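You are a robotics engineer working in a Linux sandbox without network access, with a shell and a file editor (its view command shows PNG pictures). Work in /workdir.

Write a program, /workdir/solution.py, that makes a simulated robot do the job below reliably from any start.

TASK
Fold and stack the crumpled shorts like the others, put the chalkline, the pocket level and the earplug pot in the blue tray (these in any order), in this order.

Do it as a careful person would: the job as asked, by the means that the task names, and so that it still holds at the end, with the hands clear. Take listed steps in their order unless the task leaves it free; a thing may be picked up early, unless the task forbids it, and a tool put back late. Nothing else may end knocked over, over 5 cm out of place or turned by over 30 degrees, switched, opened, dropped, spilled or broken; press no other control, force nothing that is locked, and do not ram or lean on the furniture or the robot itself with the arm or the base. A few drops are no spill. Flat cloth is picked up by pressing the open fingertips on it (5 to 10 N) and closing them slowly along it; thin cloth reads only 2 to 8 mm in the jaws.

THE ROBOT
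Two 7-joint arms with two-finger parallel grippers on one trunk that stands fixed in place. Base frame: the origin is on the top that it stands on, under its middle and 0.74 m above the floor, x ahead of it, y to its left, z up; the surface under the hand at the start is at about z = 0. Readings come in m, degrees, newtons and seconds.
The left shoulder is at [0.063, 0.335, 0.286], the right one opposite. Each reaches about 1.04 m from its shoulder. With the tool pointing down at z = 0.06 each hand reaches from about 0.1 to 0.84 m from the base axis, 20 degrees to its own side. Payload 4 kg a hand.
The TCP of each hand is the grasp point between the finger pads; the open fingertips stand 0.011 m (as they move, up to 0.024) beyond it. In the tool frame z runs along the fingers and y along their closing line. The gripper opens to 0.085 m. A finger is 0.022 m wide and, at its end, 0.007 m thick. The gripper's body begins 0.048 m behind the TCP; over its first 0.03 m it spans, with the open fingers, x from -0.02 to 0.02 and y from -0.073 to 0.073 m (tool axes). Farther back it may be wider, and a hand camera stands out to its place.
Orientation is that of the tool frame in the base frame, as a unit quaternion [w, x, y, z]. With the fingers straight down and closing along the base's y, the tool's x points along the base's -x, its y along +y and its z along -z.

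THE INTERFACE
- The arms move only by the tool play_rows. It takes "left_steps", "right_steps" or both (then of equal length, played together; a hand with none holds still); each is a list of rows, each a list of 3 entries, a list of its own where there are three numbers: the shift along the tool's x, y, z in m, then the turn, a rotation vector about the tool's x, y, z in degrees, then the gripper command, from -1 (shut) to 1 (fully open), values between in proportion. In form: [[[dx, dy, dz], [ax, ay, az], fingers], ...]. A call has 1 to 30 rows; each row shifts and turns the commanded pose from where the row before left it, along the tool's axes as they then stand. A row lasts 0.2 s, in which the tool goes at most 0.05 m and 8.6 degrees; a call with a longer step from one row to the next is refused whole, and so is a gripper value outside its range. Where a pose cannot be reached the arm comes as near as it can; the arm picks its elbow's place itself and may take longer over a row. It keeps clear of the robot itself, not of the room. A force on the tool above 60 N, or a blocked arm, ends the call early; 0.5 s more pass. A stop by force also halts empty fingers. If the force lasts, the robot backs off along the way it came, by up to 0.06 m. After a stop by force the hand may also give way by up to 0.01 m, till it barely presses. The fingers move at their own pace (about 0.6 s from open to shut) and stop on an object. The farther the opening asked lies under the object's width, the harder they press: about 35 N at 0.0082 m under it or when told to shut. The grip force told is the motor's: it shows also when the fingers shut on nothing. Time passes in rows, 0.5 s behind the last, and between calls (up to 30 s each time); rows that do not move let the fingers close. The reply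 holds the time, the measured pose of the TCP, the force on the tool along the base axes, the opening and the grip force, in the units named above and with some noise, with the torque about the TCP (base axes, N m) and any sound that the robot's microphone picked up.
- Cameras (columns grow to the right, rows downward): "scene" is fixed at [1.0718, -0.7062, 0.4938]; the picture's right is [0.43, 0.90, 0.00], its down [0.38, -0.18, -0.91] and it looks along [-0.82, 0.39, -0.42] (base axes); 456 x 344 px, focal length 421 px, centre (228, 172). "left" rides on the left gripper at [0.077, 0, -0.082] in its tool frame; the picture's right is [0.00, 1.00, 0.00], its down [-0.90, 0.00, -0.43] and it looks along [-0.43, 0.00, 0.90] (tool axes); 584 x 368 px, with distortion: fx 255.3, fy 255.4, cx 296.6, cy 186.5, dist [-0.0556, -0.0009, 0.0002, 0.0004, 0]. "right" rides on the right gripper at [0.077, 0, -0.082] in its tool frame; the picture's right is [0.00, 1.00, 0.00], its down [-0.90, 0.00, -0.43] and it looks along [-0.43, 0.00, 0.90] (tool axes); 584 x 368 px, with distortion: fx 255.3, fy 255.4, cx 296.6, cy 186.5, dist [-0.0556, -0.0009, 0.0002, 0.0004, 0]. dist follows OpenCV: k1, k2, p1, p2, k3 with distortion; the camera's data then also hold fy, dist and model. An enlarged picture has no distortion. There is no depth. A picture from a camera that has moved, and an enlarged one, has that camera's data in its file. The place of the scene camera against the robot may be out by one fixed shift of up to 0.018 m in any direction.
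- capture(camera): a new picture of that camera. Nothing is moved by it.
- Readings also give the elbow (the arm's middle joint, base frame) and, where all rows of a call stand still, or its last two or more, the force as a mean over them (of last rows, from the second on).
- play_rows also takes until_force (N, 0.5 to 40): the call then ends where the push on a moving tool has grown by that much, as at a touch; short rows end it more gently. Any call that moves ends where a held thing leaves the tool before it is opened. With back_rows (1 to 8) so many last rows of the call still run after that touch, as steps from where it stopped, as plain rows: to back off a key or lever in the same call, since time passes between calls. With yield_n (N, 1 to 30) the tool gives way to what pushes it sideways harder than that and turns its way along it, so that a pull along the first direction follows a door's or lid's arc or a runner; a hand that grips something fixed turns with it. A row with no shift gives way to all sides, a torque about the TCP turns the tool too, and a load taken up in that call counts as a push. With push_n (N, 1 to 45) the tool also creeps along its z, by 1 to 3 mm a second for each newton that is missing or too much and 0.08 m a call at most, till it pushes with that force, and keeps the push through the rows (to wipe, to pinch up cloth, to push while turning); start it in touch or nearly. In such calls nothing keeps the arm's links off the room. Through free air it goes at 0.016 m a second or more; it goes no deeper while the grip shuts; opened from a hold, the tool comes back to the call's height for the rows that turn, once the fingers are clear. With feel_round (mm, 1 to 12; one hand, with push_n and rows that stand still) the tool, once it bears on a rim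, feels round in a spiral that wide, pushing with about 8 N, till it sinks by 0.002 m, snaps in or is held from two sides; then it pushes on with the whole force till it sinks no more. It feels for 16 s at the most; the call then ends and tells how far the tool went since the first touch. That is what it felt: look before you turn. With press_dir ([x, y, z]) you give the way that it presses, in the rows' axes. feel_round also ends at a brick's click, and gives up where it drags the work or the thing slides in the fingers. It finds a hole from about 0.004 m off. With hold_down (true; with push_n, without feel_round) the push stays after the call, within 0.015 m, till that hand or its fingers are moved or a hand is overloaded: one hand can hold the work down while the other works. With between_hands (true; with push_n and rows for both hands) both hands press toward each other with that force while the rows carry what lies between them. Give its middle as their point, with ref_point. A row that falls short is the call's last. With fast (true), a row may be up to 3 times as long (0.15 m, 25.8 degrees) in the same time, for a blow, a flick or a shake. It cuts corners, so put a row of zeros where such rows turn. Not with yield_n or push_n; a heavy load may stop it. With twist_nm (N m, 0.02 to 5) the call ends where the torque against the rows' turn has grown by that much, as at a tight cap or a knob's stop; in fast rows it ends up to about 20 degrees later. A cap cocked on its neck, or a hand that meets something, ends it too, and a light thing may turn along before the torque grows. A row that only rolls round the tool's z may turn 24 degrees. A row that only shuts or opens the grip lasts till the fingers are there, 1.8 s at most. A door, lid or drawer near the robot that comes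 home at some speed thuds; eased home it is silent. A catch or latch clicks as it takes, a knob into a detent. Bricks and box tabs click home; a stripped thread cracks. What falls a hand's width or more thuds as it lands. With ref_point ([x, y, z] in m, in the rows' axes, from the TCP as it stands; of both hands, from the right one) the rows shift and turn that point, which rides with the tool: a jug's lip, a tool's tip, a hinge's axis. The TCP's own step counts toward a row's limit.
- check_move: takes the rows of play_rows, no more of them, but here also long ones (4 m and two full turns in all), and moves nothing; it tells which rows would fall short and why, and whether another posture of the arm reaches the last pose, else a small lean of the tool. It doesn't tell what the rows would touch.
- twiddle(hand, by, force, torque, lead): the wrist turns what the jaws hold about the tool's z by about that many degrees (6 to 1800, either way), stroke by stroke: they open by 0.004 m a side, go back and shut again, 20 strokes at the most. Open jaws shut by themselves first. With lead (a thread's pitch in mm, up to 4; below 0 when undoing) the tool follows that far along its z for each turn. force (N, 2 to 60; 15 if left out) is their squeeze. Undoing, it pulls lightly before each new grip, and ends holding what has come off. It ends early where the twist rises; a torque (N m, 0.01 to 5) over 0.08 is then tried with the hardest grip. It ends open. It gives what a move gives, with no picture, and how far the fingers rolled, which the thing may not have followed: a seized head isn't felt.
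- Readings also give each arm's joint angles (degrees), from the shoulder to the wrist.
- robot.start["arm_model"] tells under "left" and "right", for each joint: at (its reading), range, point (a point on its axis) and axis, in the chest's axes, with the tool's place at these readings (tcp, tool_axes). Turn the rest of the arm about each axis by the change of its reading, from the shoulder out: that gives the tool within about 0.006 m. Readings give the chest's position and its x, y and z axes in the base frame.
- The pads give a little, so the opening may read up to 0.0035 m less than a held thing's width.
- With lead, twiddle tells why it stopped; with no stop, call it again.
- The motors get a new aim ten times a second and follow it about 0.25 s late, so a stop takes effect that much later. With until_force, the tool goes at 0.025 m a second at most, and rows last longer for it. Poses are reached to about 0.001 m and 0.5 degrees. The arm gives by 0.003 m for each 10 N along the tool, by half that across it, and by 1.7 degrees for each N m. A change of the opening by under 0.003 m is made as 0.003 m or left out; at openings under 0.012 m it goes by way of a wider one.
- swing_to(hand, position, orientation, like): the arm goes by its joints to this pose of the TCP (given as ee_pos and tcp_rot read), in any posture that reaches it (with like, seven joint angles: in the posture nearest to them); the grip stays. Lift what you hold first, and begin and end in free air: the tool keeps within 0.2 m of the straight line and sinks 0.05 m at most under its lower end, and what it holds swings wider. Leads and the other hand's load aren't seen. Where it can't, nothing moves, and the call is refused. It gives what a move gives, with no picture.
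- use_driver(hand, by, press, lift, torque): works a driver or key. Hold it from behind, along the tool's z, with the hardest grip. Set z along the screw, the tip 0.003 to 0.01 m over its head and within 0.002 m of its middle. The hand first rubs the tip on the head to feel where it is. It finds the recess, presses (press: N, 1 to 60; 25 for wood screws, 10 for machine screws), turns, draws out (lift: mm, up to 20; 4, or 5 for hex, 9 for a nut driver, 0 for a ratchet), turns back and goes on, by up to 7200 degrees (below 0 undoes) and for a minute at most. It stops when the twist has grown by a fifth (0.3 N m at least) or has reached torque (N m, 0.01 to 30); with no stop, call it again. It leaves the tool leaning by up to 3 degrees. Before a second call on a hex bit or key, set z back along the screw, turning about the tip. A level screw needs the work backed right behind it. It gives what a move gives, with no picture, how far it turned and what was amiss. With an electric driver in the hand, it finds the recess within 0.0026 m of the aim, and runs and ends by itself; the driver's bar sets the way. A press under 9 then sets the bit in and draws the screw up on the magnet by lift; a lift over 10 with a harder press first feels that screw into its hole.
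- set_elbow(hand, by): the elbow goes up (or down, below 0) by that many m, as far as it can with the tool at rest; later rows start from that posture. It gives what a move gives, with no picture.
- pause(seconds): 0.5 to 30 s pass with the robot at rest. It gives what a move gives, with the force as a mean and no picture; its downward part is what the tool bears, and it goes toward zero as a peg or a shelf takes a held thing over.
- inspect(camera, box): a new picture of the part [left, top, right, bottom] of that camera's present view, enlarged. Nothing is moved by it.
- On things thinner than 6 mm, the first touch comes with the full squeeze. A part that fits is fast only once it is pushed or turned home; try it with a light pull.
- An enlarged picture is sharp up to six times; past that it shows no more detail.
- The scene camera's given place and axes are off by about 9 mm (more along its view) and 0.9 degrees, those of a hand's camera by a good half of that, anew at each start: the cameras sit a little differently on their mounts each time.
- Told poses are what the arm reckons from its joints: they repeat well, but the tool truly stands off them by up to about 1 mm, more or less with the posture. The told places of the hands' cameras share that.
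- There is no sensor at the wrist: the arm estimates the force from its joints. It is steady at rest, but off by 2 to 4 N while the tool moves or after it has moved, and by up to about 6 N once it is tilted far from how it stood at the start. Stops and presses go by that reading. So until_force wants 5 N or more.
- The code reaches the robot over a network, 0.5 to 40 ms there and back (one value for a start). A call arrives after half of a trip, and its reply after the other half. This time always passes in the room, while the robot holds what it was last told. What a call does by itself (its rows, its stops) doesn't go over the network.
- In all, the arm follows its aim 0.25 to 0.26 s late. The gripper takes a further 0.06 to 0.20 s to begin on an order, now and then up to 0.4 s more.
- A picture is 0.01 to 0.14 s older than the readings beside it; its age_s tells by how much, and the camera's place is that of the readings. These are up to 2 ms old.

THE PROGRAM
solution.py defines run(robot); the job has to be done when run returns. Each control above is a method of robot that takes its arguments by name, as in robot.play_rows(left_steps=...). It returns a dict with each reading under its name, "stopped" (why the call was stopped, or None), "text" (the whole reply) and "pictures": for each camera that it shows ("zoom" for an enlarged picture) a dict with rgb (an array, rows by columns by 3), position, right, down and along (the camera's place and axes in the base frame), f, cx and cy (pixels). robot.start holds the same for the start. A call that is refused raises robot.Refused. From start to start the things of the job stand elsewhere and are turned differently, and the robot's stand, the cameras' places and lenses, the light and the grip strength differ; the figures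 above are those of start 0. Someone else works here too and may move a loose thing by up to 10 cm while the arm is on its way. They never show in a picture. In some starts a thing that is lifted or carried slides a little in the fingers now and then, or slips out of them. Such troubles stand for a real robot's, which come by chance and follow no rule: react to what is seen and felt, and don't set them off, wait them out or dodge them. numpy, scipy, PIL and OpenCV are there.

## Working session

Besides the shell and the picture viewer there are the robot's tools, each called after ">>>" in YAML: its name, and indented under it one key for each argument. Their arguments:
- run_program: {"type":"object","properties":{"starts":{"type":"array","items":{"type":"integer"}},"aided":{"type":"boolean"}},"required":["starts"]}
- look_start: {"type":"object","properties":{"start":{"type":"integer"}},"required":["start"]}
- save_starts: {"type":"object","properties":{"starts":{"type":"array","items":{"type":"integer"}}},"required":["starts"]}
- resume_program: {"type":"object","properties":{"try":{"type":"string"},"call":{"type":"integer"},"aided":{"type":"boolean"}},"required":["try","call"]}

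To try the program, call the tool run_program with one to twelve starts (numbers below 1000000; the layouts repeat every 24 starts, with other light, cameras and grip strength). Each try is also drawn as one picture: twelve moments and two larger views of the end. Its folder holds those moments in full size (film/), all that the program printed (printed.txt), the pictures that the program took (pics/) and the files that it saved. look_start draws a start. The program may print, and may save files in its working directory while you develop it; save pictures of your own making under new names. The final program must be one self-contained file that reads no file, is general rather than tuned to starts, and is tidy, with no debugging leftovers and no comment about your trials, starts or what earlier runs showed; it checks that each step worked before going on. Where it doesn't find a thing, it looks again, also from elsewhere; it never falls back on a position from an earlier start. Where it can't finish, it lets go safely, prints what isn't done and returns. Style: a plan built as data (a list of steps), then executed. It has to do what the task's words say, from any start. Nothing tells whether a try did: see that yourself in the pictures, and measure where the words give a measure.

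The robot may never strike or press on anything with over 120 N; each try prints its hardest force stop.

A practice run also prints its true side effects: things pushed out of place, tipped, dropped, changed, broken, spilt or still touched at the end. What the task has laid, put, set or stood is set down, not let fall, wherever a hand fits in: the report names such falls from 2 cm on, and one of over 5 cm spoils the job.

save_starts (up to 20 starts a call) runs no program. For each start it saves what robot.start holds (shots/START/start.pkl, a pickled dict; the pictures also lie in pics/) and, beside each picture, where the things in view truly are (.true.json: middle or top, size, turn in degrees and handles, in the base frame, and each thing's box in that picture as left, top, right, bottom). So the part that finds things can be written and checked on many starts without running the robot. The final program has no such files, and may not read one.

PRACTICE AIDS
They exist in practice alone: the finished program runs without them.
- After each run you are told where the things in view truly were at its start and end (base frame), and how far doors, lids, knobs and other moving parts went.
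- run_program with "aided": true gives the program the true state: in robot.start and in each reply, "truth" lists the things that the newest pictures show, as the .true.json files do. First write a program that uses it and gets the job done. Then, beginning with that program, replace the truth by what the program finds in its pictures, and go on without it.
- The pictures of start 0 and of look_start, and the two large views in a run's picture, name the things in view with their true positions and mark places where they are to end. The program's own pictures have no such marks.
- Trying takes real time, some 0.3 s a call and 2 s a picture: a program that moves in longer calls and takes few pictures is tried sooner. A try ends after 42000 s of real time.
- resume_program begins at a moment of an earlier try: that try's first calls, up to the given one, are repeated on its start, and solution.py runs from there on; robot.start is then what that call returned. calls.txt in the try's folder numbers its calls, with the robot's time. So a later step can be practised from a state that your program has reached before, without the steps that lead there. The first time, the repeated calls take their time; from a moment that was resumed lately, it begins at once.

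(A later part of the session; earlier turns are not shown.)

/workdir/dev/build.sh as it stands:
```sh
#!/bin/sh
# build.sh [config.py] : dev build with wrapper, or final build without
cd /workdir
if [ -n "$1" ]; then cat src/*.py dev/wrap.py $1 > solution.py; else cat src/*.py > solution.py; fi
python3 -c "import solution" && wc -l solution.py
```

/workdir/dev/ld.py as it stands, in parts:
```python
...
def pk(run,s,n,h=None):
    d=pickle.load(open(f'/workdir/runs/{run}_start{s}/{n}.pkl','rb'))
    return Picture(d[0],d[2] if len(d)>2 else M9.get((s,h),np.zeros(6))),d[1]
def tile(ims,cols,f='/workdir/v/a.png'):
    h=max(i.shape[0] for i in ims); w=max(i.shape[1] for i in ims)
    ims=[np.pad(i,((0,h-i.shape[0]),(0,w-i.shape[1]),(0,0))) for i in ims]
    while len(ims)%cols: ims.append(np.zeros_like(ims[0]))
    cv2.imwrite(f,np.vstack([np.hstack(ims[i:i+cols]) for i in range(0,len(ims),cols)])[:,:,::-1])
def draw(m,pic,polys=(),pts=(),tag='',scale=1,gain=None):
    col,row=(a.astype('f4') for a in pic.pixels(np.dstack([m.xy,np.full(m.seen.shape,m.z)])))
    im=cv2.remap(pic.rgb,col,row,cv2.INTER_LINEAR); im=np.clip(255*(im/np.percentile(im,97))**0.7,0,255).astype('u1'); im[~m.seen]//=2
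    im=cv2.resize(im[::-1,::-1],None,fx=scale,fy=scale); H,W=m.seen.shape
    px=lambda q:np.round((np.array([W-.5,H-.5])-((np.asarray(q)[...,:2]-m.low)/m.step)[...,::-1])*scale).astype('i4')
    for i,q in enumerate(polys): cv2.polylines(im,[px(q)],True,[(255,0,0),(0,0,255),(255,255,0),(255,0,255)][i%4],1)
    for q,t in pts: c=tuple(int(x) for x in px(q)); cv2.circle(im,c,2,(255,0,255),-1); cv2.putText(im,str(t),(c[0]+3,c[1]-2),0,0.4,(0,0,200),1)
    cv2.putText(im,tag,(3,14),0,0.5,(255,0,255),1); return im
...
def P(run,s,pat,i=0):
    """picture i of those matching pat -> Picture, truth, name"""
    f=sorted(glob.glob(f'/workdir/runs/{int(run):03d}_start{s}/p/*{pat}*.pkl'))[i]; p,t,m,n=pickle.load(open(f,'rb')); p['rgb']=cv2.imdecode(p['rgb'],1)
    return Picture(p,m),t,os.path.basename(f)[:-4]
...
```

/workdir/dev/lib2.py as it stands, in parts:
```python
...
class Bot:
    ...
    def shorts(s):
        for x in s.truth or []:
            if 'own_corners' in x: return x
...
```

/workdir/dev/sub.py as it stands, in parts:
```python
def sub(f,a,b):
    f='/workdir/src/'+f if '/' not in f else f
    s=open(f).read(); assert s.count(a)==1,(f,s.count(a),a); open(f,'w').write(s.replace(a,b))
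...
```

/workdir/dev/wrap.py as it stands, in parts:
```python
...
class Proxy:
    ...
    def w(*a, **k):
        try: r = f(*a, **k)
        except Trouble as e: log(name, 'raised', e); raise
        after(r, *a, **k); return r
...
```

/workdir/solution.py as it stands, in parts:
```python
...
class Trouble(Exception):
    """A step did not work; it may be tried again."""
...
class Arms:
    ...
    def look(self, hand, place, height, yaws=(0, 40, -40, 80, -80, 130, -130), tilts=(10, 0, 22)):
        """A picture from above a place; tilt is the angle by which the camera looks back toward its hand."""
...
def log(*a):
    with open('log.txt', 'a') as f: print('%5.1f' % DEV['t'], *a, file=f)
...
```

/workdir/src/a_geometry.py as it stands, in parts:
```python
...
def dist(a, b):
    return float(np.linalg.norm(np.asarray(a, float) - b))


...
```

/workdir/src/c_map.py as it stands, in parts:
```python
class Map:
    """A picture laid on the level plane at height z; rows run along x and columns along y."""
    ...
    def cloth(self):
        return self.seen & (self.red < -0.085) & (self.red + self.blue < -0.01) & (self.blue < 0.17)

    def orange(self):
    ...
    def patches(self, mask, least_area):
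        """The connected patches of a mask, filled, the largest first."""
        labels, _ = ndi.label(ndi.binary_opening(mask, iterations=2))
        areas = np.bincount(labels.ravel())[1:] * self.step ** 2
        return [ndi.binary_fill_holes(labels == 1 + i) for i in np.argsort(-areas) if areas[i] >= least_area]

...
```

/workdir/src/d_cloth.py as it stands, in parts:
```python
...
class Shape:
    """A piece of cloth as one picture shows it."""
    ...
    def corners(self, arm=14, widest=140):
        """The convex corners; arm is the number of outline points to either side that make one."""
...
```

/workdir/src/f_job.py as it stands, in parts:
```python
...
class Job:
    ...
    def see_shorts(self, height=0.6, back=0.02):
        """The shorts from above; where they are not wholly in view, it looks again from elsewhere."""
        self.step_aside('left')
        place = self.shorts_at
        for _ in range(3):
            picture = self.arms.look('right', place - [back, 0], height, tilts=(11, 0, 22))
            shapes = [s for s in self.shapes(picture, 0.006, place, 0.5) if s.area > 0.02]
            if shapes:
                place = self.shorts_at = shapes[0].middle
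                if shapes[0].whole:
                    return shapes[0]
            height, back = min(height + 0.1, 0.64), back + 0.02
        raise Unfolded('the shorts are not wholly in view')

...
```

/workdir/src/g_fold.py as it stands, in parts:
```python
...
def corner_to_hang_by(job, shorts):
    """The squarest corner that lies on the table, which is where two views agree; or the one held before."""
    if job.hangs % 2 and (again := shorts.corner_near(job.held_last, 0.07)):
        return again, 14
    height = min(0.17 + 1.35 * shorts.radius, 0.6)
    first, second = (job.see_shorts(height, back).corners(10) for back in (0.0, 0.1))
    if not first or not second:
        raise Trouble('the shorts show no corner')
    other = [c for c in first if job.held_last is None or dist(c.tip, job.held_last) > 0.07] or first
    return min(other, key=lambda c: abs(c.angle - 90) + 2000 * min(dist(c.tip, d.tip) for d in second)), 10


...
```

View /workdir/v/a.png

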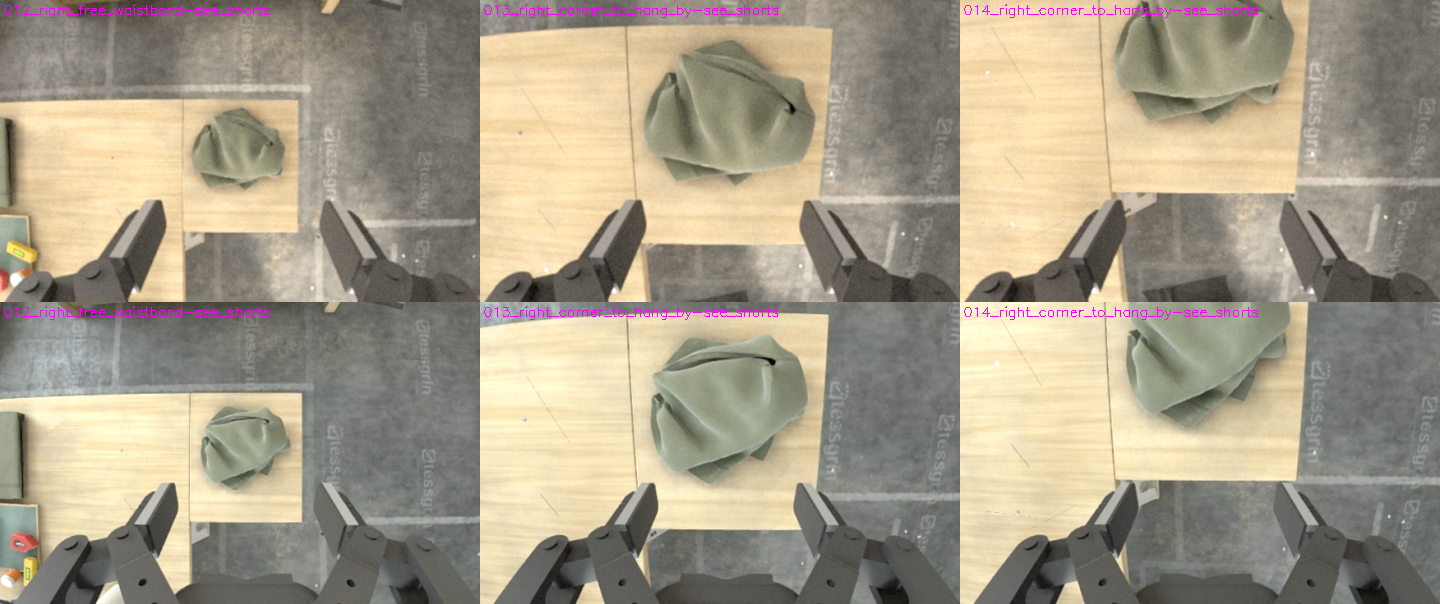

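```bash
cd /workdir; grep -n "heap" dev/e6.py; cat dev/wrap.py; cat dev/c1.py; cat dev/mock2.py | head -60
```

```text
17:    b.move(right=looking(m,0.5,0,(5,0)),left=looking([P[0],P[1],0],0.45,0,(3,0)),settle=1); b.pic('right','heap'); b.pic('right','heapz',box=[176,100,416,252]); b.pic('left','pile'); b.pic('left','pilez',box=[90,55,502,315])
18:    b.move(right=looking(m+[-0.03,0,0],0.42,0,(16,0)),left=looking([P[0]-0.29,P[1]-0.06,0],0.45,0,(-8,0)),settle=1); b.pic('right','heap2'); b.pic('right','heap2z',box=[176,100,416,252]); b.pic('left','board')


# ======== development wrapper
import os, re, pickle, time, traceback
np.set_printoptions(precision=3, suppress=True, linewidth=250)
START = int(re.findall(r'start(\d+)', os.getcwd())[-1]) if 'start' in os.getcwd() else 0
DEV = dict(t=0.0, step='', n=0, job=None, pics=[], truth=None)
def log(*a):
    with open('log.txt', 'a') as f: print('%5.1f' % DEV['t'], *a, file=f)
class Proxy:
    def __init__(s, r): s.r = r; s.start = {k: v for k, v in r.start.items() if k != 'truth'}; s.Refused = r.Refused
    def __getattr__(s, name):
        def f(**kw):
            try: q = getattr(s.r, name)(**kw)
            except s.Refused as e: log('REFUSED', name, str(e)[:120], np.round(kw.get('position', []), 2)); raise
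            DEV['n'] += 1; DEV['t'] = q.get('time', DEV['t'])
            if q.get('stopped') and 'until_force' not in kw: log('STOP', name, q['stopped'][:90])
            for k in q:
                if 'out of reach' in k: log(k[:10], str(q[k])[:90], q['left_joint angles' if k[0] == 'l' else 'right_joint angles'])
                elif 'sound' in k or 'hear' in k: log(k, q[k])
            if name == 'capture':
                cam = kw['camera']; p = dict(q['pictures'][cam]); p['rgb'] = cv2.imencode('.png', p['rgb'])[1]
                os.makedirs('p', exist_ok=True); i = len(DEV['pics']); DEV['pics'].append(0)
                who = [x.name for x in traceback.extract_stack() if x.name in WHO]
                tag = '%03d_%s_%s' % (i, cam, '-'.join(who[-2:]))
                pickle.dump((p, q.get('truth'), DEV['job'].arms.mount.get(cam, np.zeros(6)), DEV['n']), open(f'p/{tag}.pkl', 'wb'))
                x = [x for x in q.get('truth') or [] if 'own_corners' in x]
                if x and who and who[-1] in ('see_shorts', 'check_stack', 'carry'): log(tag, '#%d' % DEV['n'], x[0]['own_corners'], x[0]['neck'], x[0]['top_z'])
                if x and who and 'check_stack' in who: log('rect', x[0]['corners'])
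            return {k: v for k, v in q.items() if k != 'truth'}
        return f
WHO = {'survey', 'see_pile', 'see_shorts', 'see_corner', 'corner_to_hang_by', 'free_waistband', 'spread', 'join_waist_corners', 'join_hems', 'stack', 'check_stack', 'see_tray', 'see_item', 'pick', 'carry', 'hang_out', 'lay_on_pile', 'lay_corner'}
def _wrap(name, after):
    g = globals(); f = g[name]
    def w(*a, **k):
        try: r = f(*a, **k)
        except Trouble as e: log(name, 'raised', e); raise
        after(r, *a, **k); return r
    w.__code__ = w.__code__.replace(co_name=name); g[name] = w
def _hands(job, hands): return [(h[0], job.arms.tip(h).round(3).tolist(), round(job.arms.yaw[h]), job.arms.width(h), job.arms.readings[h + '_grip_force']) for h in hands]
_wrap('take_up', lambda r, job, p, **k: log('took', _hands(job, p), [(q.opening, round(q.closing), q.roll) for q in p.values()]))
_wrap('draw_taut', lambda r, job, m: log('span %.3f' % r))
def _carried(r, job, stops, *a, **k):
    log('carried', _hands(job, stops), [job.arms.readings[h + '_joint angles'][:3] for h in stops])
    if len(stops) == 2: job.arms.call('capture', camera='scene')
_wrap('carry', _carried)
_wrap('hem_corners', lambda r, *a: log('hems', [(c.tip, round(azimuth(c.inward))) for c in r]))
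_wrap('measure_half', lambda r, job, s: log('half', round(azimuth(r[0]), 1), r[1], r[2], 'area %.3f' % s.area))
_wrap('pick', lambda r, job, kind, item, plan: log('picked', kind.name, item.centre, plan[:3], plan.goal, round(plan.place_yaw), _hands(job, [plan.hand])))
_wrap('lower_at', lambda r, job, kind, plan, *a: log('lowered', r, _hands(job, [plan.hand])))
def _step(s):
    def act(job, *a):
        DEV['job'] = job; log('==', s.name, '#%d' % DEV['n'])
        try: s.action(job, *a)
        except (Trouble, job.arms.robot.Refused) as e: log('!!', type(e).__name__, e); raise
        if s.action is survey: log('pile', job.pile.corner, 'edge %.3f lane %.3f' % (job.edge, job.lane), 'shorts', job.shorts_at, {k.name: i.centre for k, i in job.items.items()})
    return s._replace(action=act)
_run = run
def run(robot):
    global PLAN, FOLDING
    configure()
    new = {s.name: _step(s) for s in PLAN}
    PLAN = [new[s.name] for s in PLAN]; FOLDING = [new[s.name] for s in FOLDING if s.name in new]
    t0 = time.time()
    try: _run(Proxy(robot))
    except Exception: log(traceback.format_exc())
    log('end, real %d s' % (time.time() - t0))
def configure():
    global SIDE_PINCHES
    i = [1, 3, 4, 8, 2, 5, 12, 13, 0, 21, 16, 19].index(START) if START in [1, 3, 4, 8, 2, 5, 12, 13, 0, 21, 16, 19] else 0
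    TWISTS[0] = [205, 215, 225, 210][i % 4]
    k = i % 3; SIDE_PINCHES = SIDE_PINCHES[k:] + SIDE_PINCHES[:k]
    globals()['FRESH_STARTS'] = 0; globals()['TRIES'] = 2; del TWISTS[3:]
    global PLAN
    PLAN = PLAN[:7]
"""kinematic stand-in with run 008 pictures, to catch exceptions in the folding steps"""
import sys, os, pickle, numpy as np
from scipy.spatial.transform import Rotation as Rot
s=int(sys.argv[1]); sys.path.insert(0,'/workdir'); os.makedirs(f'/tmp/m_start{s}',exist_ok=True); os.chdir(f'/tmp/m_start{s}'); open('log.txt','w')
import solution as S
st=pickle.load(open(f'/workdir/shots/{s}/start.pkl','rb')); L=lambda r,n: pickle.load(open(f'/workdir/runs/{r}_start{s}/{n}.pkl','rb'))[0]
class M:
    class Refused(Exception): pass
    def __init__(m): m.start=st; m.s={k:v for k,v in st.items() if k not in('truth','pictures')}; m.s['stopped']=None
    def play_rows(m,**kw):
        for h in ('left','right'):
            rows=kw.get(h+'_steps')
            if not rows: continue
            assert len(rows)<=30; p=np.array(m.s[h+'_ee_pos'],float); q=m.s[h+'_tcp_rot']; R=Rot.from_quat([*q[1:],q[0]])
            for d,a,g in rows:
                assert np.linalg.norm(d)<=0.05 and np.linalg.norm(a)<=8.6 and -1<=g<=1,(d,a,g); p=p+R.apply(d); R=R*Rot.from_rotvec(a,degrees=True)
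            q=R.as_quat(); m.s[h+'_ee_pos']=p.tolist(); m.s[h+'_tcp_rot']=[q[3],*q[:3]]; n=len(rows); m.s[h+'_width']=max(0.005,(g+1)*.0425); m.s[h+'_grip_force']=30*(g==-1)
        m.s['time']+=0.2*n+0.5; return dict(m.s)
    def swing_to(m,hand,position,orientation,like=None): m.s[hand+'_ee_pos']=position; m.s[hand+'_tcp_rot']=orientation; return dict(m.s)
    def capture(m,camera): return dict(m.s,pictures={camera:m.left if camera=='left' and m.left else m.pic})
m=M(); job=S.Job(S.Proxy(m)); S.DEV['job']=job; m.left=L('009','pile'); job.pile=S.find_piles(S.Picture(m.left))[0]; job.edge=job.pile.corner[0]+0.05; job.lane=job.pile.corner[1]-0.32; job.shorts_at=np.array([0.55,-0.55])
m.left=None; m.pic=L('009','heap'); S.hang_out(job,job.see_shorts())
m.pic=L('008','s1'); S.free_waistband(job); S.spread(job); S.join_waist_corners(job)
m.pic=L('008','s3'); S.join_hems(job)
m.pic=L('008','s4'); m.left=L('009','pile'); S.stack(job); S.check_stack(job); S.let_go(job)
print(open('log.txt').read())
```

```bash
cd /workdir; cat src/h_things.py
```

```text
# ---------------------------------------------------------------- the small things

Transfer = namedtuple('Transfer', 'hand pitch pick_yaw goal place_yaw')
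SPARE = 0.008                   # between each open finger and the thing
FINGER_DEPTH = 0.012            # room that a finger takes behind its pad


def look_at_things(job, place, height):
    """A picture from above a place near the robot, by whichever hand gets there."""
    for hand in sorted(HANDS, key=lambda h: dist(SHOULDER[h][:2], place) + 0.1 * (h == 'right')):
        job.step_aside(HANDS[hand == 'left'])
        try:
            return job.arms.look(hand, place, height)
        except Trouble:
            continue
    raise Trouble(f'no camera gets over {np.round(place, 2)}')


def see_item(job, kind):
    """The thing from straight above. It is sought where it was last seen, then all round."""
    behind_pile = job.pile.corner - [0.42, -0.05]
    places = [job.items[kind].centre] * (kind in job.items) + [behind_pile + [0, y] for y in (0, -0.25, 0.25)]
    for place in places:
        for height in (0.42, 0.32, 0.32):
            found = find_things(look_at_things(job, place, height))
            job.items.update(found)
            if kind not in found:
                break
            if dist(found[kind].centre, place) < 0.02:
                return found[kind]
            place = found[kind].centre
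    raise Trouble(f'the {kind.name} is not seen')


def see_tray(job):
    """The tray from straight above, and the things that this picture shows."""
    place = job.tray.centre if job.tray else job.pile.corner - [0.41, -0.18]
    for height in (0.42, 0.5, 0.42, 0.5):
        picture = look_at_things(job, place, height)
        tray = Tray.find(Map(picture, TRAY_RIM, place - 0.4, place + 0.4))
        if tray and dist(tray.centre, place) < 0.03:
            found = find_things(picture)
            job.tray = tray
            job.items.update(found)
            return found
        place = tray.centre if tray else place + [0.03, -0.12]
    raise Trouble('the tray is not seen')


def finger_room(obstacles, centre, way, kind):
    return box_distances(obstacles, centre, way, 0.012, kind.width / 2 + SPARE + FINGER_DEPTH).min()


def workable(hand, place, yaw, pitch):
    """Whether the hand can go down to a place and up again at this yaw and pitch, its wrist clear of the trunk."""
    poses = [pose_at(at(place, z), yaw, heading(yaw) * pitch) for z in (0.01, 0.13)]
    behind = [poses[0].tcp + poses[0].axes @ point for point in ([0, 0, -0.06], CAMERA, [0, 0, -WRIST])]
    return (all(reaches(hand, pose) for pose in poses)
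            and all(dist(point[:2], post) > 0.115 for point in behind for post in ([0, 0], [0.06, 0.33], [0.06, -0.33])))


def tray_places(tray, kind, others):
    """Scored places and directions in the tray: with room for the thing and the fingers, and leaving the most."""
    obstacles = np.concatenate([tray.walls(), *others])
    spots = np.array([tray.point(along, across) for along in np.arange(-0.07, 0.071, 0.004)
                      for across in np.arange(-0.048, 0.049, 0.004)])
    free = np.linalg.norm(spots[:, None] - obstacles, axis=2).min(1)
    places = []
    for way in (heading(azimuth(tray.way) + turn) for turn in range(0, 180, 30 if kind is POT else 90)):
        for spot in spots[free > kind.width / 2 + 0.001]:
            box = spot, way, kind.length / 2, kind.width / 2
            room = min(finger_room(obstacles, spot, way, kind) + 0.006, box_distances(obstacles, *box).min())
            left = np.minimum(free, box_distances(spots, *box)).max()
            places.append((200 * min(room, 0.007) + 10 * (room if kind is KINDS[-1] else left), spot, way))
    return sorted(places, key=lambda p: -p[0])[:200:2]


def plan_transfers(job, kind, item):
    """Ways to take a thing to a free place in the tray, the best first. The thing keeps its tilt."""
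    others = [other.outline for k, other in job.items.items() if k is not kind]
    around = np.concatenate([job.tray.walls(TRAY_WALL), *others])
    if item.way is None:
        ways = [heading(a) for a in range(0, 180, 30)]
    else:
        ways = [item.way] if kind.length > kind.width else [item.way, left_of(item.way)]
    takes = [(200 * min(finger_room(around, item.centre, way, kind), 0.006), item.centre, way) for way in ways]
    places = tray_places(job.tray, kind, others)
    plans = []
    for hand in HANDS:
        for pitch in (0, 10, -10, 18, -18, 26, -26):
            picks, drops = ([(score, spot, yaw) for score, spot, way in choices
                             for yaw in yaws_across(hand, spot, azimuth(way) + 90) if workable(hand, spot, yaw, pitch)]
                            for choices in (takes, places))
            options = [(room + score - abs(pitch) / 100 - abs(place_yaw - yaw) / 2000,
                        Transfer(hand, pitch, yaw, goal, place_yaw))
                       for room, _, yaw in picks for score, goal, place_yaw in drops]
            plans += sorted(options, key=lambda o: -o[0])[:1]
    return [plan for _, plan in sorted(plans, key=lambda p: -p[0])]


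def grasp_pose(plan, place, yaw, z, opening):
    return reach_to(plan.hand, at(place, z), yaw, heading(yaw) * plan.pitch, opening=opening)


def pick(job, kind, item, plan):
    """Goes down round the thing till the fingertips touch what it lies on, grips it lightly and lifts it."""
    arms, hand, opening = job.arms, plan.hand, kind.width + 2 * SPARE
    arms.move({hand: [grasp_pose(plan, item.centre, plan.pick_yaw, 0.085, WIDE_OPEN)]})
    seen = kind.find(Map(arms.picture(hand), 0.006 + 0.8 * kind.height, item.centre - 0.12, item.centre + 0.12, 0.0015))
    if not seen or dist(seen.centre, item.centre) > 0.016:
        raise Trouble(f'the {kind.name} has been moved')
    arms.fingers([hand], opening)
    arms.move({hand: [grasp_pose(plan, item.centre, plan.pick_yaw, 0.06, opening)]})
    arms.move({hand: [grasp_pose(plan, item.centre, plan.pick_yaw, 0.0, opening)]}, 0.025, until_force=6)
    if arms.tip(hand)[2] > 0.019:
        raise Trouble(f'a finger came down on something beside or on the {kind.name}')
    arms.move({hand: [arms.shifted(hand, [0, 0, 0.003 + fingertip(kind.width) - fingertip(opening)])]})
    for opening in np.arange(kind.width - 0.0035, kind.width - 0.016, -0.0035):
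        arms.fingers([hand], opening)
        if arms.readings[hand + '_grip_force'] > 12:
            break
    else:
        raise Trouble(f'the {kind.name} is not between the fingers')
    arms.move({hand: [arms.shifted(hand, [0, 0, 0.11])]}, 0.12)


def lower_at(job, kind, plan, place, yaw):
    """Carries the thing over a place and lowers it till it rests. True if it then is as low as it should be."""
    arms, hand = job.arms, plan.hand
    start, start_yaw = arms.tip(hand), arms.yaw[hand]
    arms.move({hand: [grasp_pose(plan, mix(start[:2], place, share), float(mix(start_yaw, yaw, share)), start[2], kind.width)
                      for share in np.linspace(0, 1, 9)[1:]]}, 0.15)
    if arms.readings[hand + '_grip_force'] < 5:
        raise Trouble(f'the {kind.name} has slipped out')
    arms.move({hand: [grasp_pose(plan, place, yaw, 0.08, kind.width)]}, 0.12)
    arms.move({hand: [grasp_pose(plan, place, yaw, 0.0, kind.width)]}, 0.025, until_force=6)
    return arms.tip(hand)[2] < TRAY_FLOOR + 0.022


def set_down(job, kind, item, plan):
    """Sets the thing down in the tray; if something is in the way there, back where it was."""
    arms, hand = job.arms, plan.hand
    if not lower_at(job, kind, plan, plan.goal, plan.place_yaw):
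        arms.move({hand: [arms.shifted(hand, [0, 0, 0.125 - arms.tip(hand)[2]])]}, 0.12)
        lower_at(job, kind, plan, item.centre, plan.pick_yaw)
    arms.fingers([hand], min(arms.width(hand) + 0.012, WIDE_OPEN))
    arms.move({hand: [arms.shifted(hand, [0, 0, 0.09])]}, 0.12)
    arms.withdraw([hand])


def stow(job, kind):
    """Puts a thing in the tray and sees that it lies there."""
    for _ in range(3):
        item = see_tray(job).get(kind)
        if not (item and job.tray.holds(item)):
            item = see_item(job, kind)
        if job.tray.holds(item):
            return
        for plan in plan_transfers(job, kind, item):
            job.step_aside(HANDS[plan.hand == 'left'])
            try:
                job.arms.swing(plan.hand, grasp_pose(plan, item.centre, plan.pick_yaw, 0.13, WIDE_OPEN))
            except job.arms.robot.Refused:
                continue
            pick(job, kind, item, plan)
            set_down(job, kind, item, plan)
            break
        else:
            raise Trouble(f'no hand can take the {kind.name} to the tray')
    raise Trouble(f'the {kind.name} does not stay in the tray')


def stand_clear(job):
    for hand in HANDS:
        job.step_aside(hand)
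```

```bash
cd /workdir; cat > /tmp/e.py <<'E'
exec(open('/workdir/dev/sub.py').read())
sub('src/f_job.py',"""            picture = self.arms.look('right', place - [back, 0], height, tilts=(11, 0, 22))
""","""            tilt = 13 - np.degrees(np.arctan2(back, height))
            picture = self.arms.look('right', place - [back, 0], height, tilts=(tilt, tilt - 10, tilt + 10))
""")
sub('src/f_job.py',"""            height, back = min(height + 0.1, 0.64), back + 0.02
""","""            height = min(height + 0.1, 0.64)
""")
sub('src/g_fold.py',"height = min(0.17 + 1.35 * shorts.radius, 0.6)","height = min(0.2 + 1.35 * shorts.radius, 0.6)")
sub('src/g_fold.py',"for back in (0.0, 0.1))","for back in (0.0, 0.12))")
E
cat dev/sub.py; python3 /tmp/e.py; cat > dev/c0.py <<'E'
def configure():
    global PLAN, take_up
    globals()['FRESH_STARTS'] = 0; globals()['TRIES'] = 1
    def take_up(job, p, **k):
        log('would take', p); raise Trouble('smoke')
    PLAN = PLAN[:7]
E
dev/build.sh dev/c0.py; wc -l solution.py
```

```text
def sub(f,a,b):
    f='/workdir/src/'+f if '/' not in f else f
    s=open(f).read(); assert s.count(a)==1,(f,s.count(a),a); open(f,'w').write(s.replace(a,b))
def cut(f,a,b,new):
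    """replace from marker a up to (not including) marker b"""
    f='/workdir/src/'+f if '/' not in f else f
    s=open(f).read(); i=s.index(a); j=s.index(b,i+1) if b else len(s); open(f,'w').write(s[:i]+new+s[j:])
1220 solution.py
1220 solution.py
```

>>> run_program:
  starts: [4,21]
  aided: true

```text
start 4: the program ran to its end; ended at 102 s after 35 calls; force stops 0; side effects: none; picture: runs/012_start4/film.png
truly, at the start (base frame, m): green work shorts middle [0.566, -0.799, 0.033], its own corners (two of the hem, then the upper outer ends) [[0.618, -0.787, 0.001], [0.568, -0.68, 0.001], [0.463, -0.708, 0.003], [0.495, -0.857, 0.003]], the middle of its top edge [0.521, -0.733, 0.001], 18% lying open; chalkline middle [0.232, -0.094, 0.023], turned 8.0 degrees; blue tray top [0.272, 0.042, 0.013], turned 2.0 degrees; pocket level middle [0.254, -0.212, 0.019], turned -82.0 degrees; earplug pot middle [0.318, -0.1, 0.029], turned 151.0 degrees; folded green shorts middle [0.544, -0.006, 0.024], turned 91.0 degrees; folded green shorts middle [0.563, 0.008, 0.008], turned 89.0 degrees; pocket job board middle [0.274, -0.043, 0.005], turned 2.0 degrees; blue tray middle [0.272, 0.042, 0.029], turned 2.0 degrees
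truly, at the end (base frame, m): green work shorts middle [0.566, -0.799, 0.033], its own corners (two of the hem, then the upper outer ends) [[0.618, -0.787, 0.001], [0.568, -0.68, 0.001], [0.463, -0.708, 0.003], [0.495, -0.857, 0.003]], the middle of its top edge [0.521, -0.733, 0.001], 18% lying open; chalkline middle [0.232, -0.094, 0.023], turned 8.0 degrees; blue tray top [0.272, 0.042, 0.013], turned 2.0 degrees; pocket level middle [0.254, -0.212, 0.019], turned -82.0 degrees; earplug pot middle [0.318, -0.1, 0.029], turned 151.0 degrees
Stopped: smoke. Not done: free the waistband of the crumpled shorts; spread the shorts; lay waist corner on waist corner; lay hem on hem; fold the shorts across, onto the pile; see that they lie like the others.

start 21: the program ran to its end; ended at 102 s after 35 calls; force stops 0; side effects: none; picture: runs/012_start21/film.png
truly, at the start (base frame, m): green work shorts middle [0.397, -0.747, 0.033], its own corners (two of the hem, then the upper outer ends) [[0.449, -0.749, 0.001], [0.429, -0.632, 0.001], [0.32, -0.632, 0.003], [0.312, -0.784, 0.003]], the middle of its top edge [0.37, -0.671, 0.001], 18% lying open; chalkline middle [0.136, 0.01, 0.023], turned 6.0 degrees; blue tray top [0.18, 0.145, 0.013], turned 0.0 degrees; pocket level middle [0.211, -0.118, 0.018], turned -74.0 degrees; earplug pot middle [0.216, -0.015, 0.029], turned 172.0 degrees; folded green shorts middle [0.444, 0.093, 0.024], turned 91.0 degrees; folded green shorts middle [0.463, 0.108, 0.008], turned 89.0 degrees
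truly, at the end (base frame, m): green work shorts middle [0.397, -0.747, 0.033], its own corners (two of the hem, then the upper outer ends) [[0.449, -0.749, 0.001], [0.429, -0.632, 0.001], [0.32, -0.632, 0.003], [0.312, -0.784, 0.003]], the middle of its top edge [0.37, -0.671, 0.001], 18% lying open; chalkline middle [0.136, 0.01, 0.023], turned 6.0 degrees; blue tray top [0.18, 0.145, 0.013], turned 0.0 degrees; pocket level middle [0.211, -0.118, 0.018], turned -74.0 degrees; earplug pot middle [0.216, -0.015, 0.029], turned 172.0 degrees
Stopped: smoke. Not done: free the waistband of the crumpled shorts; spread the shorts; lay waist corner on waist corner; lay hem on hem; fold the shorts across, onto the pile; see that they lie like the others.
```

```bash
cd /workdir; tail -n 8 runs/012_start4/log.txt runs/012_start21/log.txt | cut -c1-260; dev/build.sh dev/c1.py
```

```text
==> runs/012_start4/log.txt <==
 82.2 pile [ 0.681 -0.159] edge 0.733 lane -0.479 shorts [ 0.559 -0.796] {'chalkline': array([ 0.231, -0.093]), 'pocket level': array([ 0.255, -0.211]), 'earplug pot': array([ 0.321, -0.099])}
 82.2 == free the waistband of the crumpled shorts #26
 91.3 012_right_free_waistband-see_shorts #29 [[0.618, -0.787, 0.001], [0.568, -0.68, 0.001], [0.463, -0.708, 0.003], [0.495, -0.857, 0.003]] [0.521, -0.733, 0.001] 0.123
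 94.5 013_right_corner_to_hang_by-see_shorts #31 [[0.618, -0.787, 0.001], [0.568, -0.68, 0.001], [0.463, -0.708, 0.003], [0.495, -0.857, 0.003]] [0.521, -0.733, 0.001] 0.123
 96.8 014_right_corner_to_hang_by-see_shorts #33 [[0.618, -0.787, 0.001], [0.568, -0.68, 0.001], [0.463, -0.708, 0.003], [0.495, -0.857, 0.003]] [0.521, -0.733, 0.001] 0.123
102.3 would take {'right': Pinch(place=array([ 0.444, -0.777]), closing=11.377199539266295, yaw=-78.62280046073369, opening=0.04, roll=0.0)}
102.3 !! Trouble smoke
102.3 end, real 183 s

==> runs/012_start21/log.txt <==
 82.0 pile [ 0.581 -0.057] edge 0.631 lane -0.377 shorts [ 0.398 -0.745] {'chalkline': array([0.136, 0.01 ]), 'pocket level': array([ 0.213, -0.116]), 'earplug pot': array([ 0.218, -0.016])}
 82.0 == free the waistband of the crumpled shorts #26
 91.0 012_right_free_waistband-see_shorts #29 [[0.449, -0.749, 0.001], [0.429, -0.632, 0.001], [0.32, -0.632, 0.003], [0.312, -0.784, 0.003]] [0.37, -0.671, 0.001] 0.123
 93.2 013_right_corner_to_hang_by-see_shorts #31 [[0.449, -0.749, 0.001], [0.429, -0.632, 0.001], [0.32, -0.632, 0.003], [0.312, -0.784, 0.003]] [0.37, -0.671, 0.001] 0.123
 95.6 014_right_corner_to_hang_by-see_shorts #33 [[0.449, -0.749, 0.001], [0.429, -0.632, 0.001], [0.32, -0.632, 0.003], [0.312, -0.784, 0.003]] [0.37, -0.671, 0.001] 0.123
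102.0 would take {'right': Pinch(place=array([ 0.316, -0.784]), closing=12.942285925675947, yaw=-77.05771407432405, opening=0.04, roll=0.0)}
102.0 !! Trouble smoke
102.0 end, real 184 s
1222 solution.py
```

```bash
cd /workdir; cat > /tmp/t.py <<'E'
exec(open('/workdir/dev/ld.py').read())
ims=[]
for s in (4,21):
  cs=[]
  for i in (1,2):
    p,t,n=P(12,s,'see_shorts',i)
    x=[x for x in t if 'own_corners' in x][0]; c=np.array(x['centre'][:2])
    m=Map(p,0.006,c-0.22,c+0.22); sh=Shape(m,m.patches(m.cloth(),0.02)[0]); cs.append(sh.corners(10))
    ims.append(draw(m,p,[sh.outline],[(k.tip,int(k.angle)) for k in cs[-1]]+[(np.array(x['own_corners'][3]),'W1')],n[:3],2))
  for k in cs[0]: print(s,k.tip,round(k.angle),round(1000*min(dist(k.tip,d.tip) for d in cs[1]),1))
tile(ims,4)
E
python3 /tmp/t.py
```

```text
4 [ 0.486 -0.86 ] 62 7.4
4 [ 0.579 -0.917] 135 4.2
4 [ 0.682 -0.84 ] 107 22.0
4 [ 0.662 -0.721] 128 0.8
4 [ 0.624 -0.69 ] 119 24.2
4 [ 0.6   -0.674] 42 12.2
4 [ 0.446 -0.718] 121 1.8
4 [ 0.432 -0.781] 108 5.2
21 [ 0.306 -0.791] 94 3.4
21 [ 0.389 -0.87 ] 134 15.5
21 [ 0.496 -0.818] 116 19.1
21 [ 0.461 -0.632] 68 10.9
21 [ 0.425 -0.62 ] 133 0.8
21 [ 0.305 -0.636] 121 2.4
21 [ 0.275 -0.695] 118 1.9
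```

View /workdir/v/a.png

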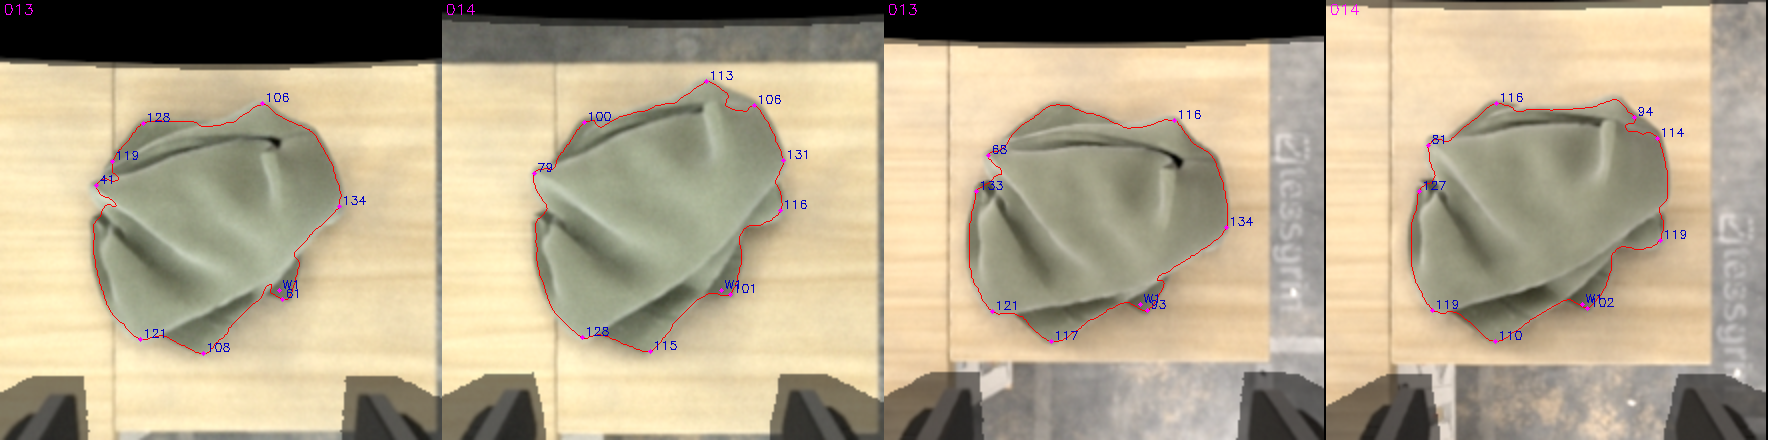

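```bash
cd /workdir; cat > /tmp/t.py <<'E'
exec(open('/workdir/dev/ld.py').read())
ims=[]
def cm(a,lo,hi): return cv2.applyColorMap(cv2.resize(np.clip((a[::-1,::-1]-lo)/(hi-lo)*255,0,255).astype('u1'),None,fx=2,fy=2,interpolation=0),cv2.COLORMAP_JET)[:,:,::-1]
for r,s,i in ((12,4,1),(12,4,2),(11,0,1),(11,13,1)):
    p,t,n=P(r,s,'see_shorts',i)
    x=[x for x in t if 'own_corners' in x][0]; c=np.array(x['own_corners'][3][:2])
    m=Map(p,0.004,c-0.07,c+0.07,0.001)
    ims+=[draw(m,p,[],[(c,'W1')],n[:3],2),cm(m.red,-0.25,0.08),cm(m.blue,-0.2,0.3),cm(m.bright,-2,0.2),cm(m.cloth()*1.0,0,1)]
tile(ims,5)
E
python3 /tmp/t.py
```

```text
(no output)
```

View /workdir/v/a.png

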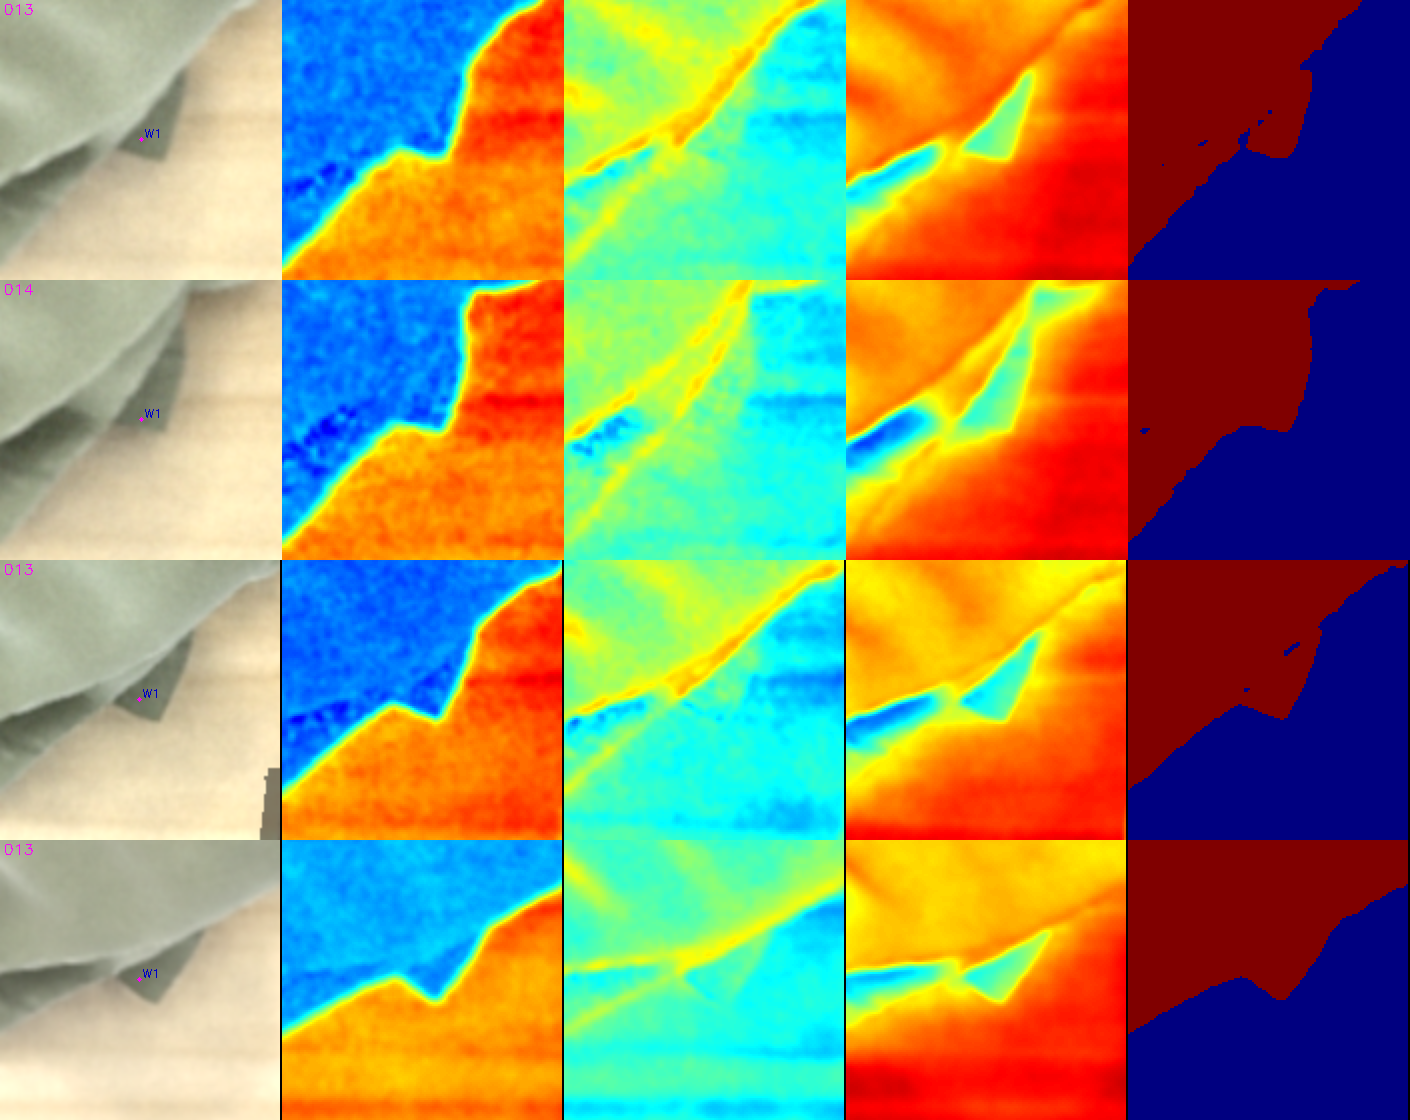

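```bash
cd /workdir; cat > /tmp/e.py <<'E'
exec(open('/workdir/dev/sub.py').read())
sub('c_map.py',"""        return self.seen & (self.red < -0.085) & (self.red + self.blue < -0.01) & (self.blue < 0.17)
""","""        blue = ndi.gaussian_filter(self.blue, 0.005 / self.step)        # evens out the sheen on folds
        return self.seen & (self.red < -0.085) & (self.red + blue < -0.01) & (blue < 0.17)
""")
E
python3 /tmp/e.py; cat > /tmp/t.py <<'E'
exec(open('/workdir/dev/ld.py').read())
def go(s,ps,t):
  x=[x for x in t if 'own_corners' in x][0]; c=np.array(x['centre'][:2]); W=np.array(x['own_corners'][3][:2])
  out=[]
  for step,arm in ((0.002,10),(0.001,10),(0.001,8)):
    cs=[]
    for p in ps:
      m=Map(p,0.004,c-0.22,c+0.22,step); sh=Shape(m,m.patches(m.cloth(),0.02)[0]); cs.append(sh.corners(arm))
    r=[]
    for k in cs[0]:
      d=min(cs[1],key=lambda d:dist(d.tip,k.tip)); mm=1000*dist(d.tip,k.tip)
      r.append((abs((k.angle+d.angle)/2-90)+2*mm,round(k.angle),round(d.angle),round(mm,1),dist(k.tip,W)<0.025))
    r.sort(); w=[q for q in r if q[4]][:1]; o=[q for q in r if not q[4]][0]
    out.append('W %s | %s  margin %3.0f'%(w[0][1:4] if w else None,o[1:4],o[0]-w[0][0] if w else -99))
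  print(s,'   ||  '.join(out))
for r,ss in ((12,(4,21)),(11,(1,3,4,8,2,5,12,13,0,21,16,19))):
  for s in ss:
    a,t,n=P(r,s,'see_shorts',1); b,_,_=P(r,s,'see_shorts',2); go(s,(a,b),t)
for s in (0,9,11,13,14,16,19,21,22,23):
    a,t=pk('009',s,'heap','right'); b,_=pk('009',s,'heap2','right'); go(s,(a,b),t)
E
python3 /tmp/t.py | sed 's/np.float64//g'
```

```text
4 W (90, 103, 4.6) | (98, 99, 12.2)  margin  17   ||  W (92, 98, 3.8) | (114, 118, 2.5)  margin  19   ||  W (95, 98, 2.8) | (116, 118, 2.0)  margin  19
21 W (96, 98, 1.9) | (116, 112, 1.7)  margin  17   ||  W (90, 98, 3.2) | (115, 115, 2.0)  margin  18   ||  W (90, 101, 3.2) | (119, 120, 2.6)  margin  22
1 W (92, 88, 2.1) | (114, 113, 1.8)  margin  23   ||  W (90, 89, 3.1) | (116, 112, 5.4)  margin  28   ||  W (91, 88, 3.4) | (116, 111, 3.7)  margin  24
3 W (96, 100, 3.5) | (94, 69, 2.6)  margin  -1   ||  W (100, 99, 3.9) | (86, 67, 2.1)  margin   0   ||  W (102, 100, 5.1) | (81, 69, 0.8)  margin  -5
4 W (91, 95, 1.7) | (112, 114, 0.0)  margin  17   ||  W (94, 97, 0.8) | (113, 114, 1.7)  margin  20   ||  W (97, 100, 0.8) | (91, 92, 10.5)  margin  12
8 W (95, 98, 4.3) | (111, 111, 2.6)  margin  11   ||  W (92, 94, 4.4) | (114, 110, 2.7)  margin  16   ||  W (91, 94, 4.0) | (118, 114, 2.7)  margin  20
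2 W (96, 100, 3.1) | (120, 116, 0.3)  margin  14   ||  W (96, 96, 3.1) | (128, 98, 1.8)  margin  14   ||  W (101, 105, 3.1) | (94, 92, 14.8)  margin  14
5 W (90, 97, 2.9) | (120, 120, 2.6)  margin  26   ||  W (90, 95, 3.4) | (109, 116, 4.1)  margin  21   ||  W (91, 101, 1.9) | (115, 117, 0.1)  margin  16
12 W (96, 98, 3.3) | (115, 113, 1.3)  margin  13   ||  W (95, 101, 2.9) | (116, 111, 1.5)  margin  12   ||  W (97, 103, 2.9) | (118, 113, 1.5)  margin  13
13 W (92, 102, 4.3) | (97, 74, 0.9)  margin  -9   ||  W (90, 98, 4.0) | (92, 75, 2.0)  margin  -2   ||  W (93, 100, 4.0) | (91, 79, 0.4)  margin  -9
0 W (96, 99, 1.8) | (100, 72, 10.5)  margin  14   ||  W (97, 97, 2.4) | (95, 75, 11.6)  margin  16   ||  W (98, 100, 2.4) | (90, 74, 11.6)  margin  18
21 W (99, 98, 1.2) | (102, 78, 7.7)  margin   5   ||  W (97, 97, 0.8) | (97, 78, 4.0)  margin   2   ||  W (96, 101, 0.8) | (90, 78, 5.6)  margin   7
16 W (95, 96, 2.8) | (113, 119, 5.2)  margin  25   ||  W (92, 96, 3.0) | (113, 117, 3.3)  margin  21   ||  W (94, 98, 4.1) | (115, 118, 3.3)  margin  19
19 W (93, 102, 3.2) | (116, 111, 0.6)  margin  11   ||  W (96, 96, 2.7) | (113, 113, 1.4)  margin  15   ||  W (96, 97, 2.7) | (116, 119, 1.4)  margin  18
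0 W None | (120, 120, 0.1)  margin -99   ||  W None | (117, 117, 0.1)  margin -99   ||  W (133, 121, 115.5) | (120, 118, 0.6)  margin -238
9 W None | (70, 73, 2.7)  margin -99   ||  W None | (75, 84, 3.5)  margin -99   ||  W None | (56, 115, 4.2)  margin -99
11 W (93, 95, 0.6) | (113, 116, 1.3)  margin  22   ||  W (91, 95, 0.7) | (115, 118, 2.2)  margin  26   ||  W (95, 94, 2.4) | (114, 118, 1.8)  margin  20
13 W (99, 100, 2.0) | (101, 109, 2.9)  margin   8   ||  W (102, 96, 1.2) | (105, 105, 3.4)  margin  11   ||  W (104, 99, 1.2) | (114, 109, 0.6)  margin   9
14 W (101, 100, 2.2) | (102, 100, 1.7)  margin  -1   ||  W (98, 95, 1.8) | (103, 100, 0.3)  margin   1   ||  W (101, 103, 2.7) | (111, 108, 0.3)  margin   3
16 W (100, 99, 2.0) | (100, 100, 4.0)  margin   5   ||  W (94, 98, 0.8) | (103, 99, 0.8)  margin   5   ||  W (92, 100, 2.6) | (105, 106, 2.1)  margin   8
19 W (102, 100, 2.3) | (101, 102, 1.8)  margin  -1   ||  W (98, 99, 2.1) | (99, 103, 3.3)  margin   5   ||  W (101, 99, 4.0) | (110, 109, 0.7)  margin   3
21 W None | (112, 112, 0.4)  margin -99   ||  W None | (108, 102, 1.2)  margin -99   ||  W None | (101, 97, 1.2)  margin -99
22 W (117, 106, 1.3) | (116, 94, 2.0)  margin  -5   ||  W (115, 110, 1.3) | (112, 112, 1.5)  margin  -0   ||  W (108, 105, 1.3) | (110, 113, 1.5)  margin   6
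23 W (102, 100, 1.6) | (98, 95, 1.2)  margin  -5   ||  W (103, 96, 1.0) | (98, 96, 0.9)  margin  -3   ||  W (110, 97, 1.0) | (104, 104, 5.5)  margin   9
```

```bash
cd /workdir; cat > /tmp/t.py <<'E'
exec(open('/workdir/dev/ld.py').read())
ims=[]
for s in (0,9,14,23):
  for n in ('heap','heap2'):
    p,t=pk('009',s,n,'right')
    x=[x for x in t if 'own_corners' in x][0]; c=np.array(x['centre'][:2])
    m=Map(p,0.004,c-0.19,c+0.19,0.001); sh=Shape(m,m.patches(m.cloth(),0.02)[0]); cs=sh.corners(10)
    ims.append(draw(m,p,[sh.outline],[(k.tip,int(k.angle)) for k in cs]+[(np.array(x['own_corners'][3]),'W1')],f'{s} {n} {p.eye[:2]-c}',1))
tile(ims,4)
E
python3 /tmp/t.py
```

```text
(no output)
```

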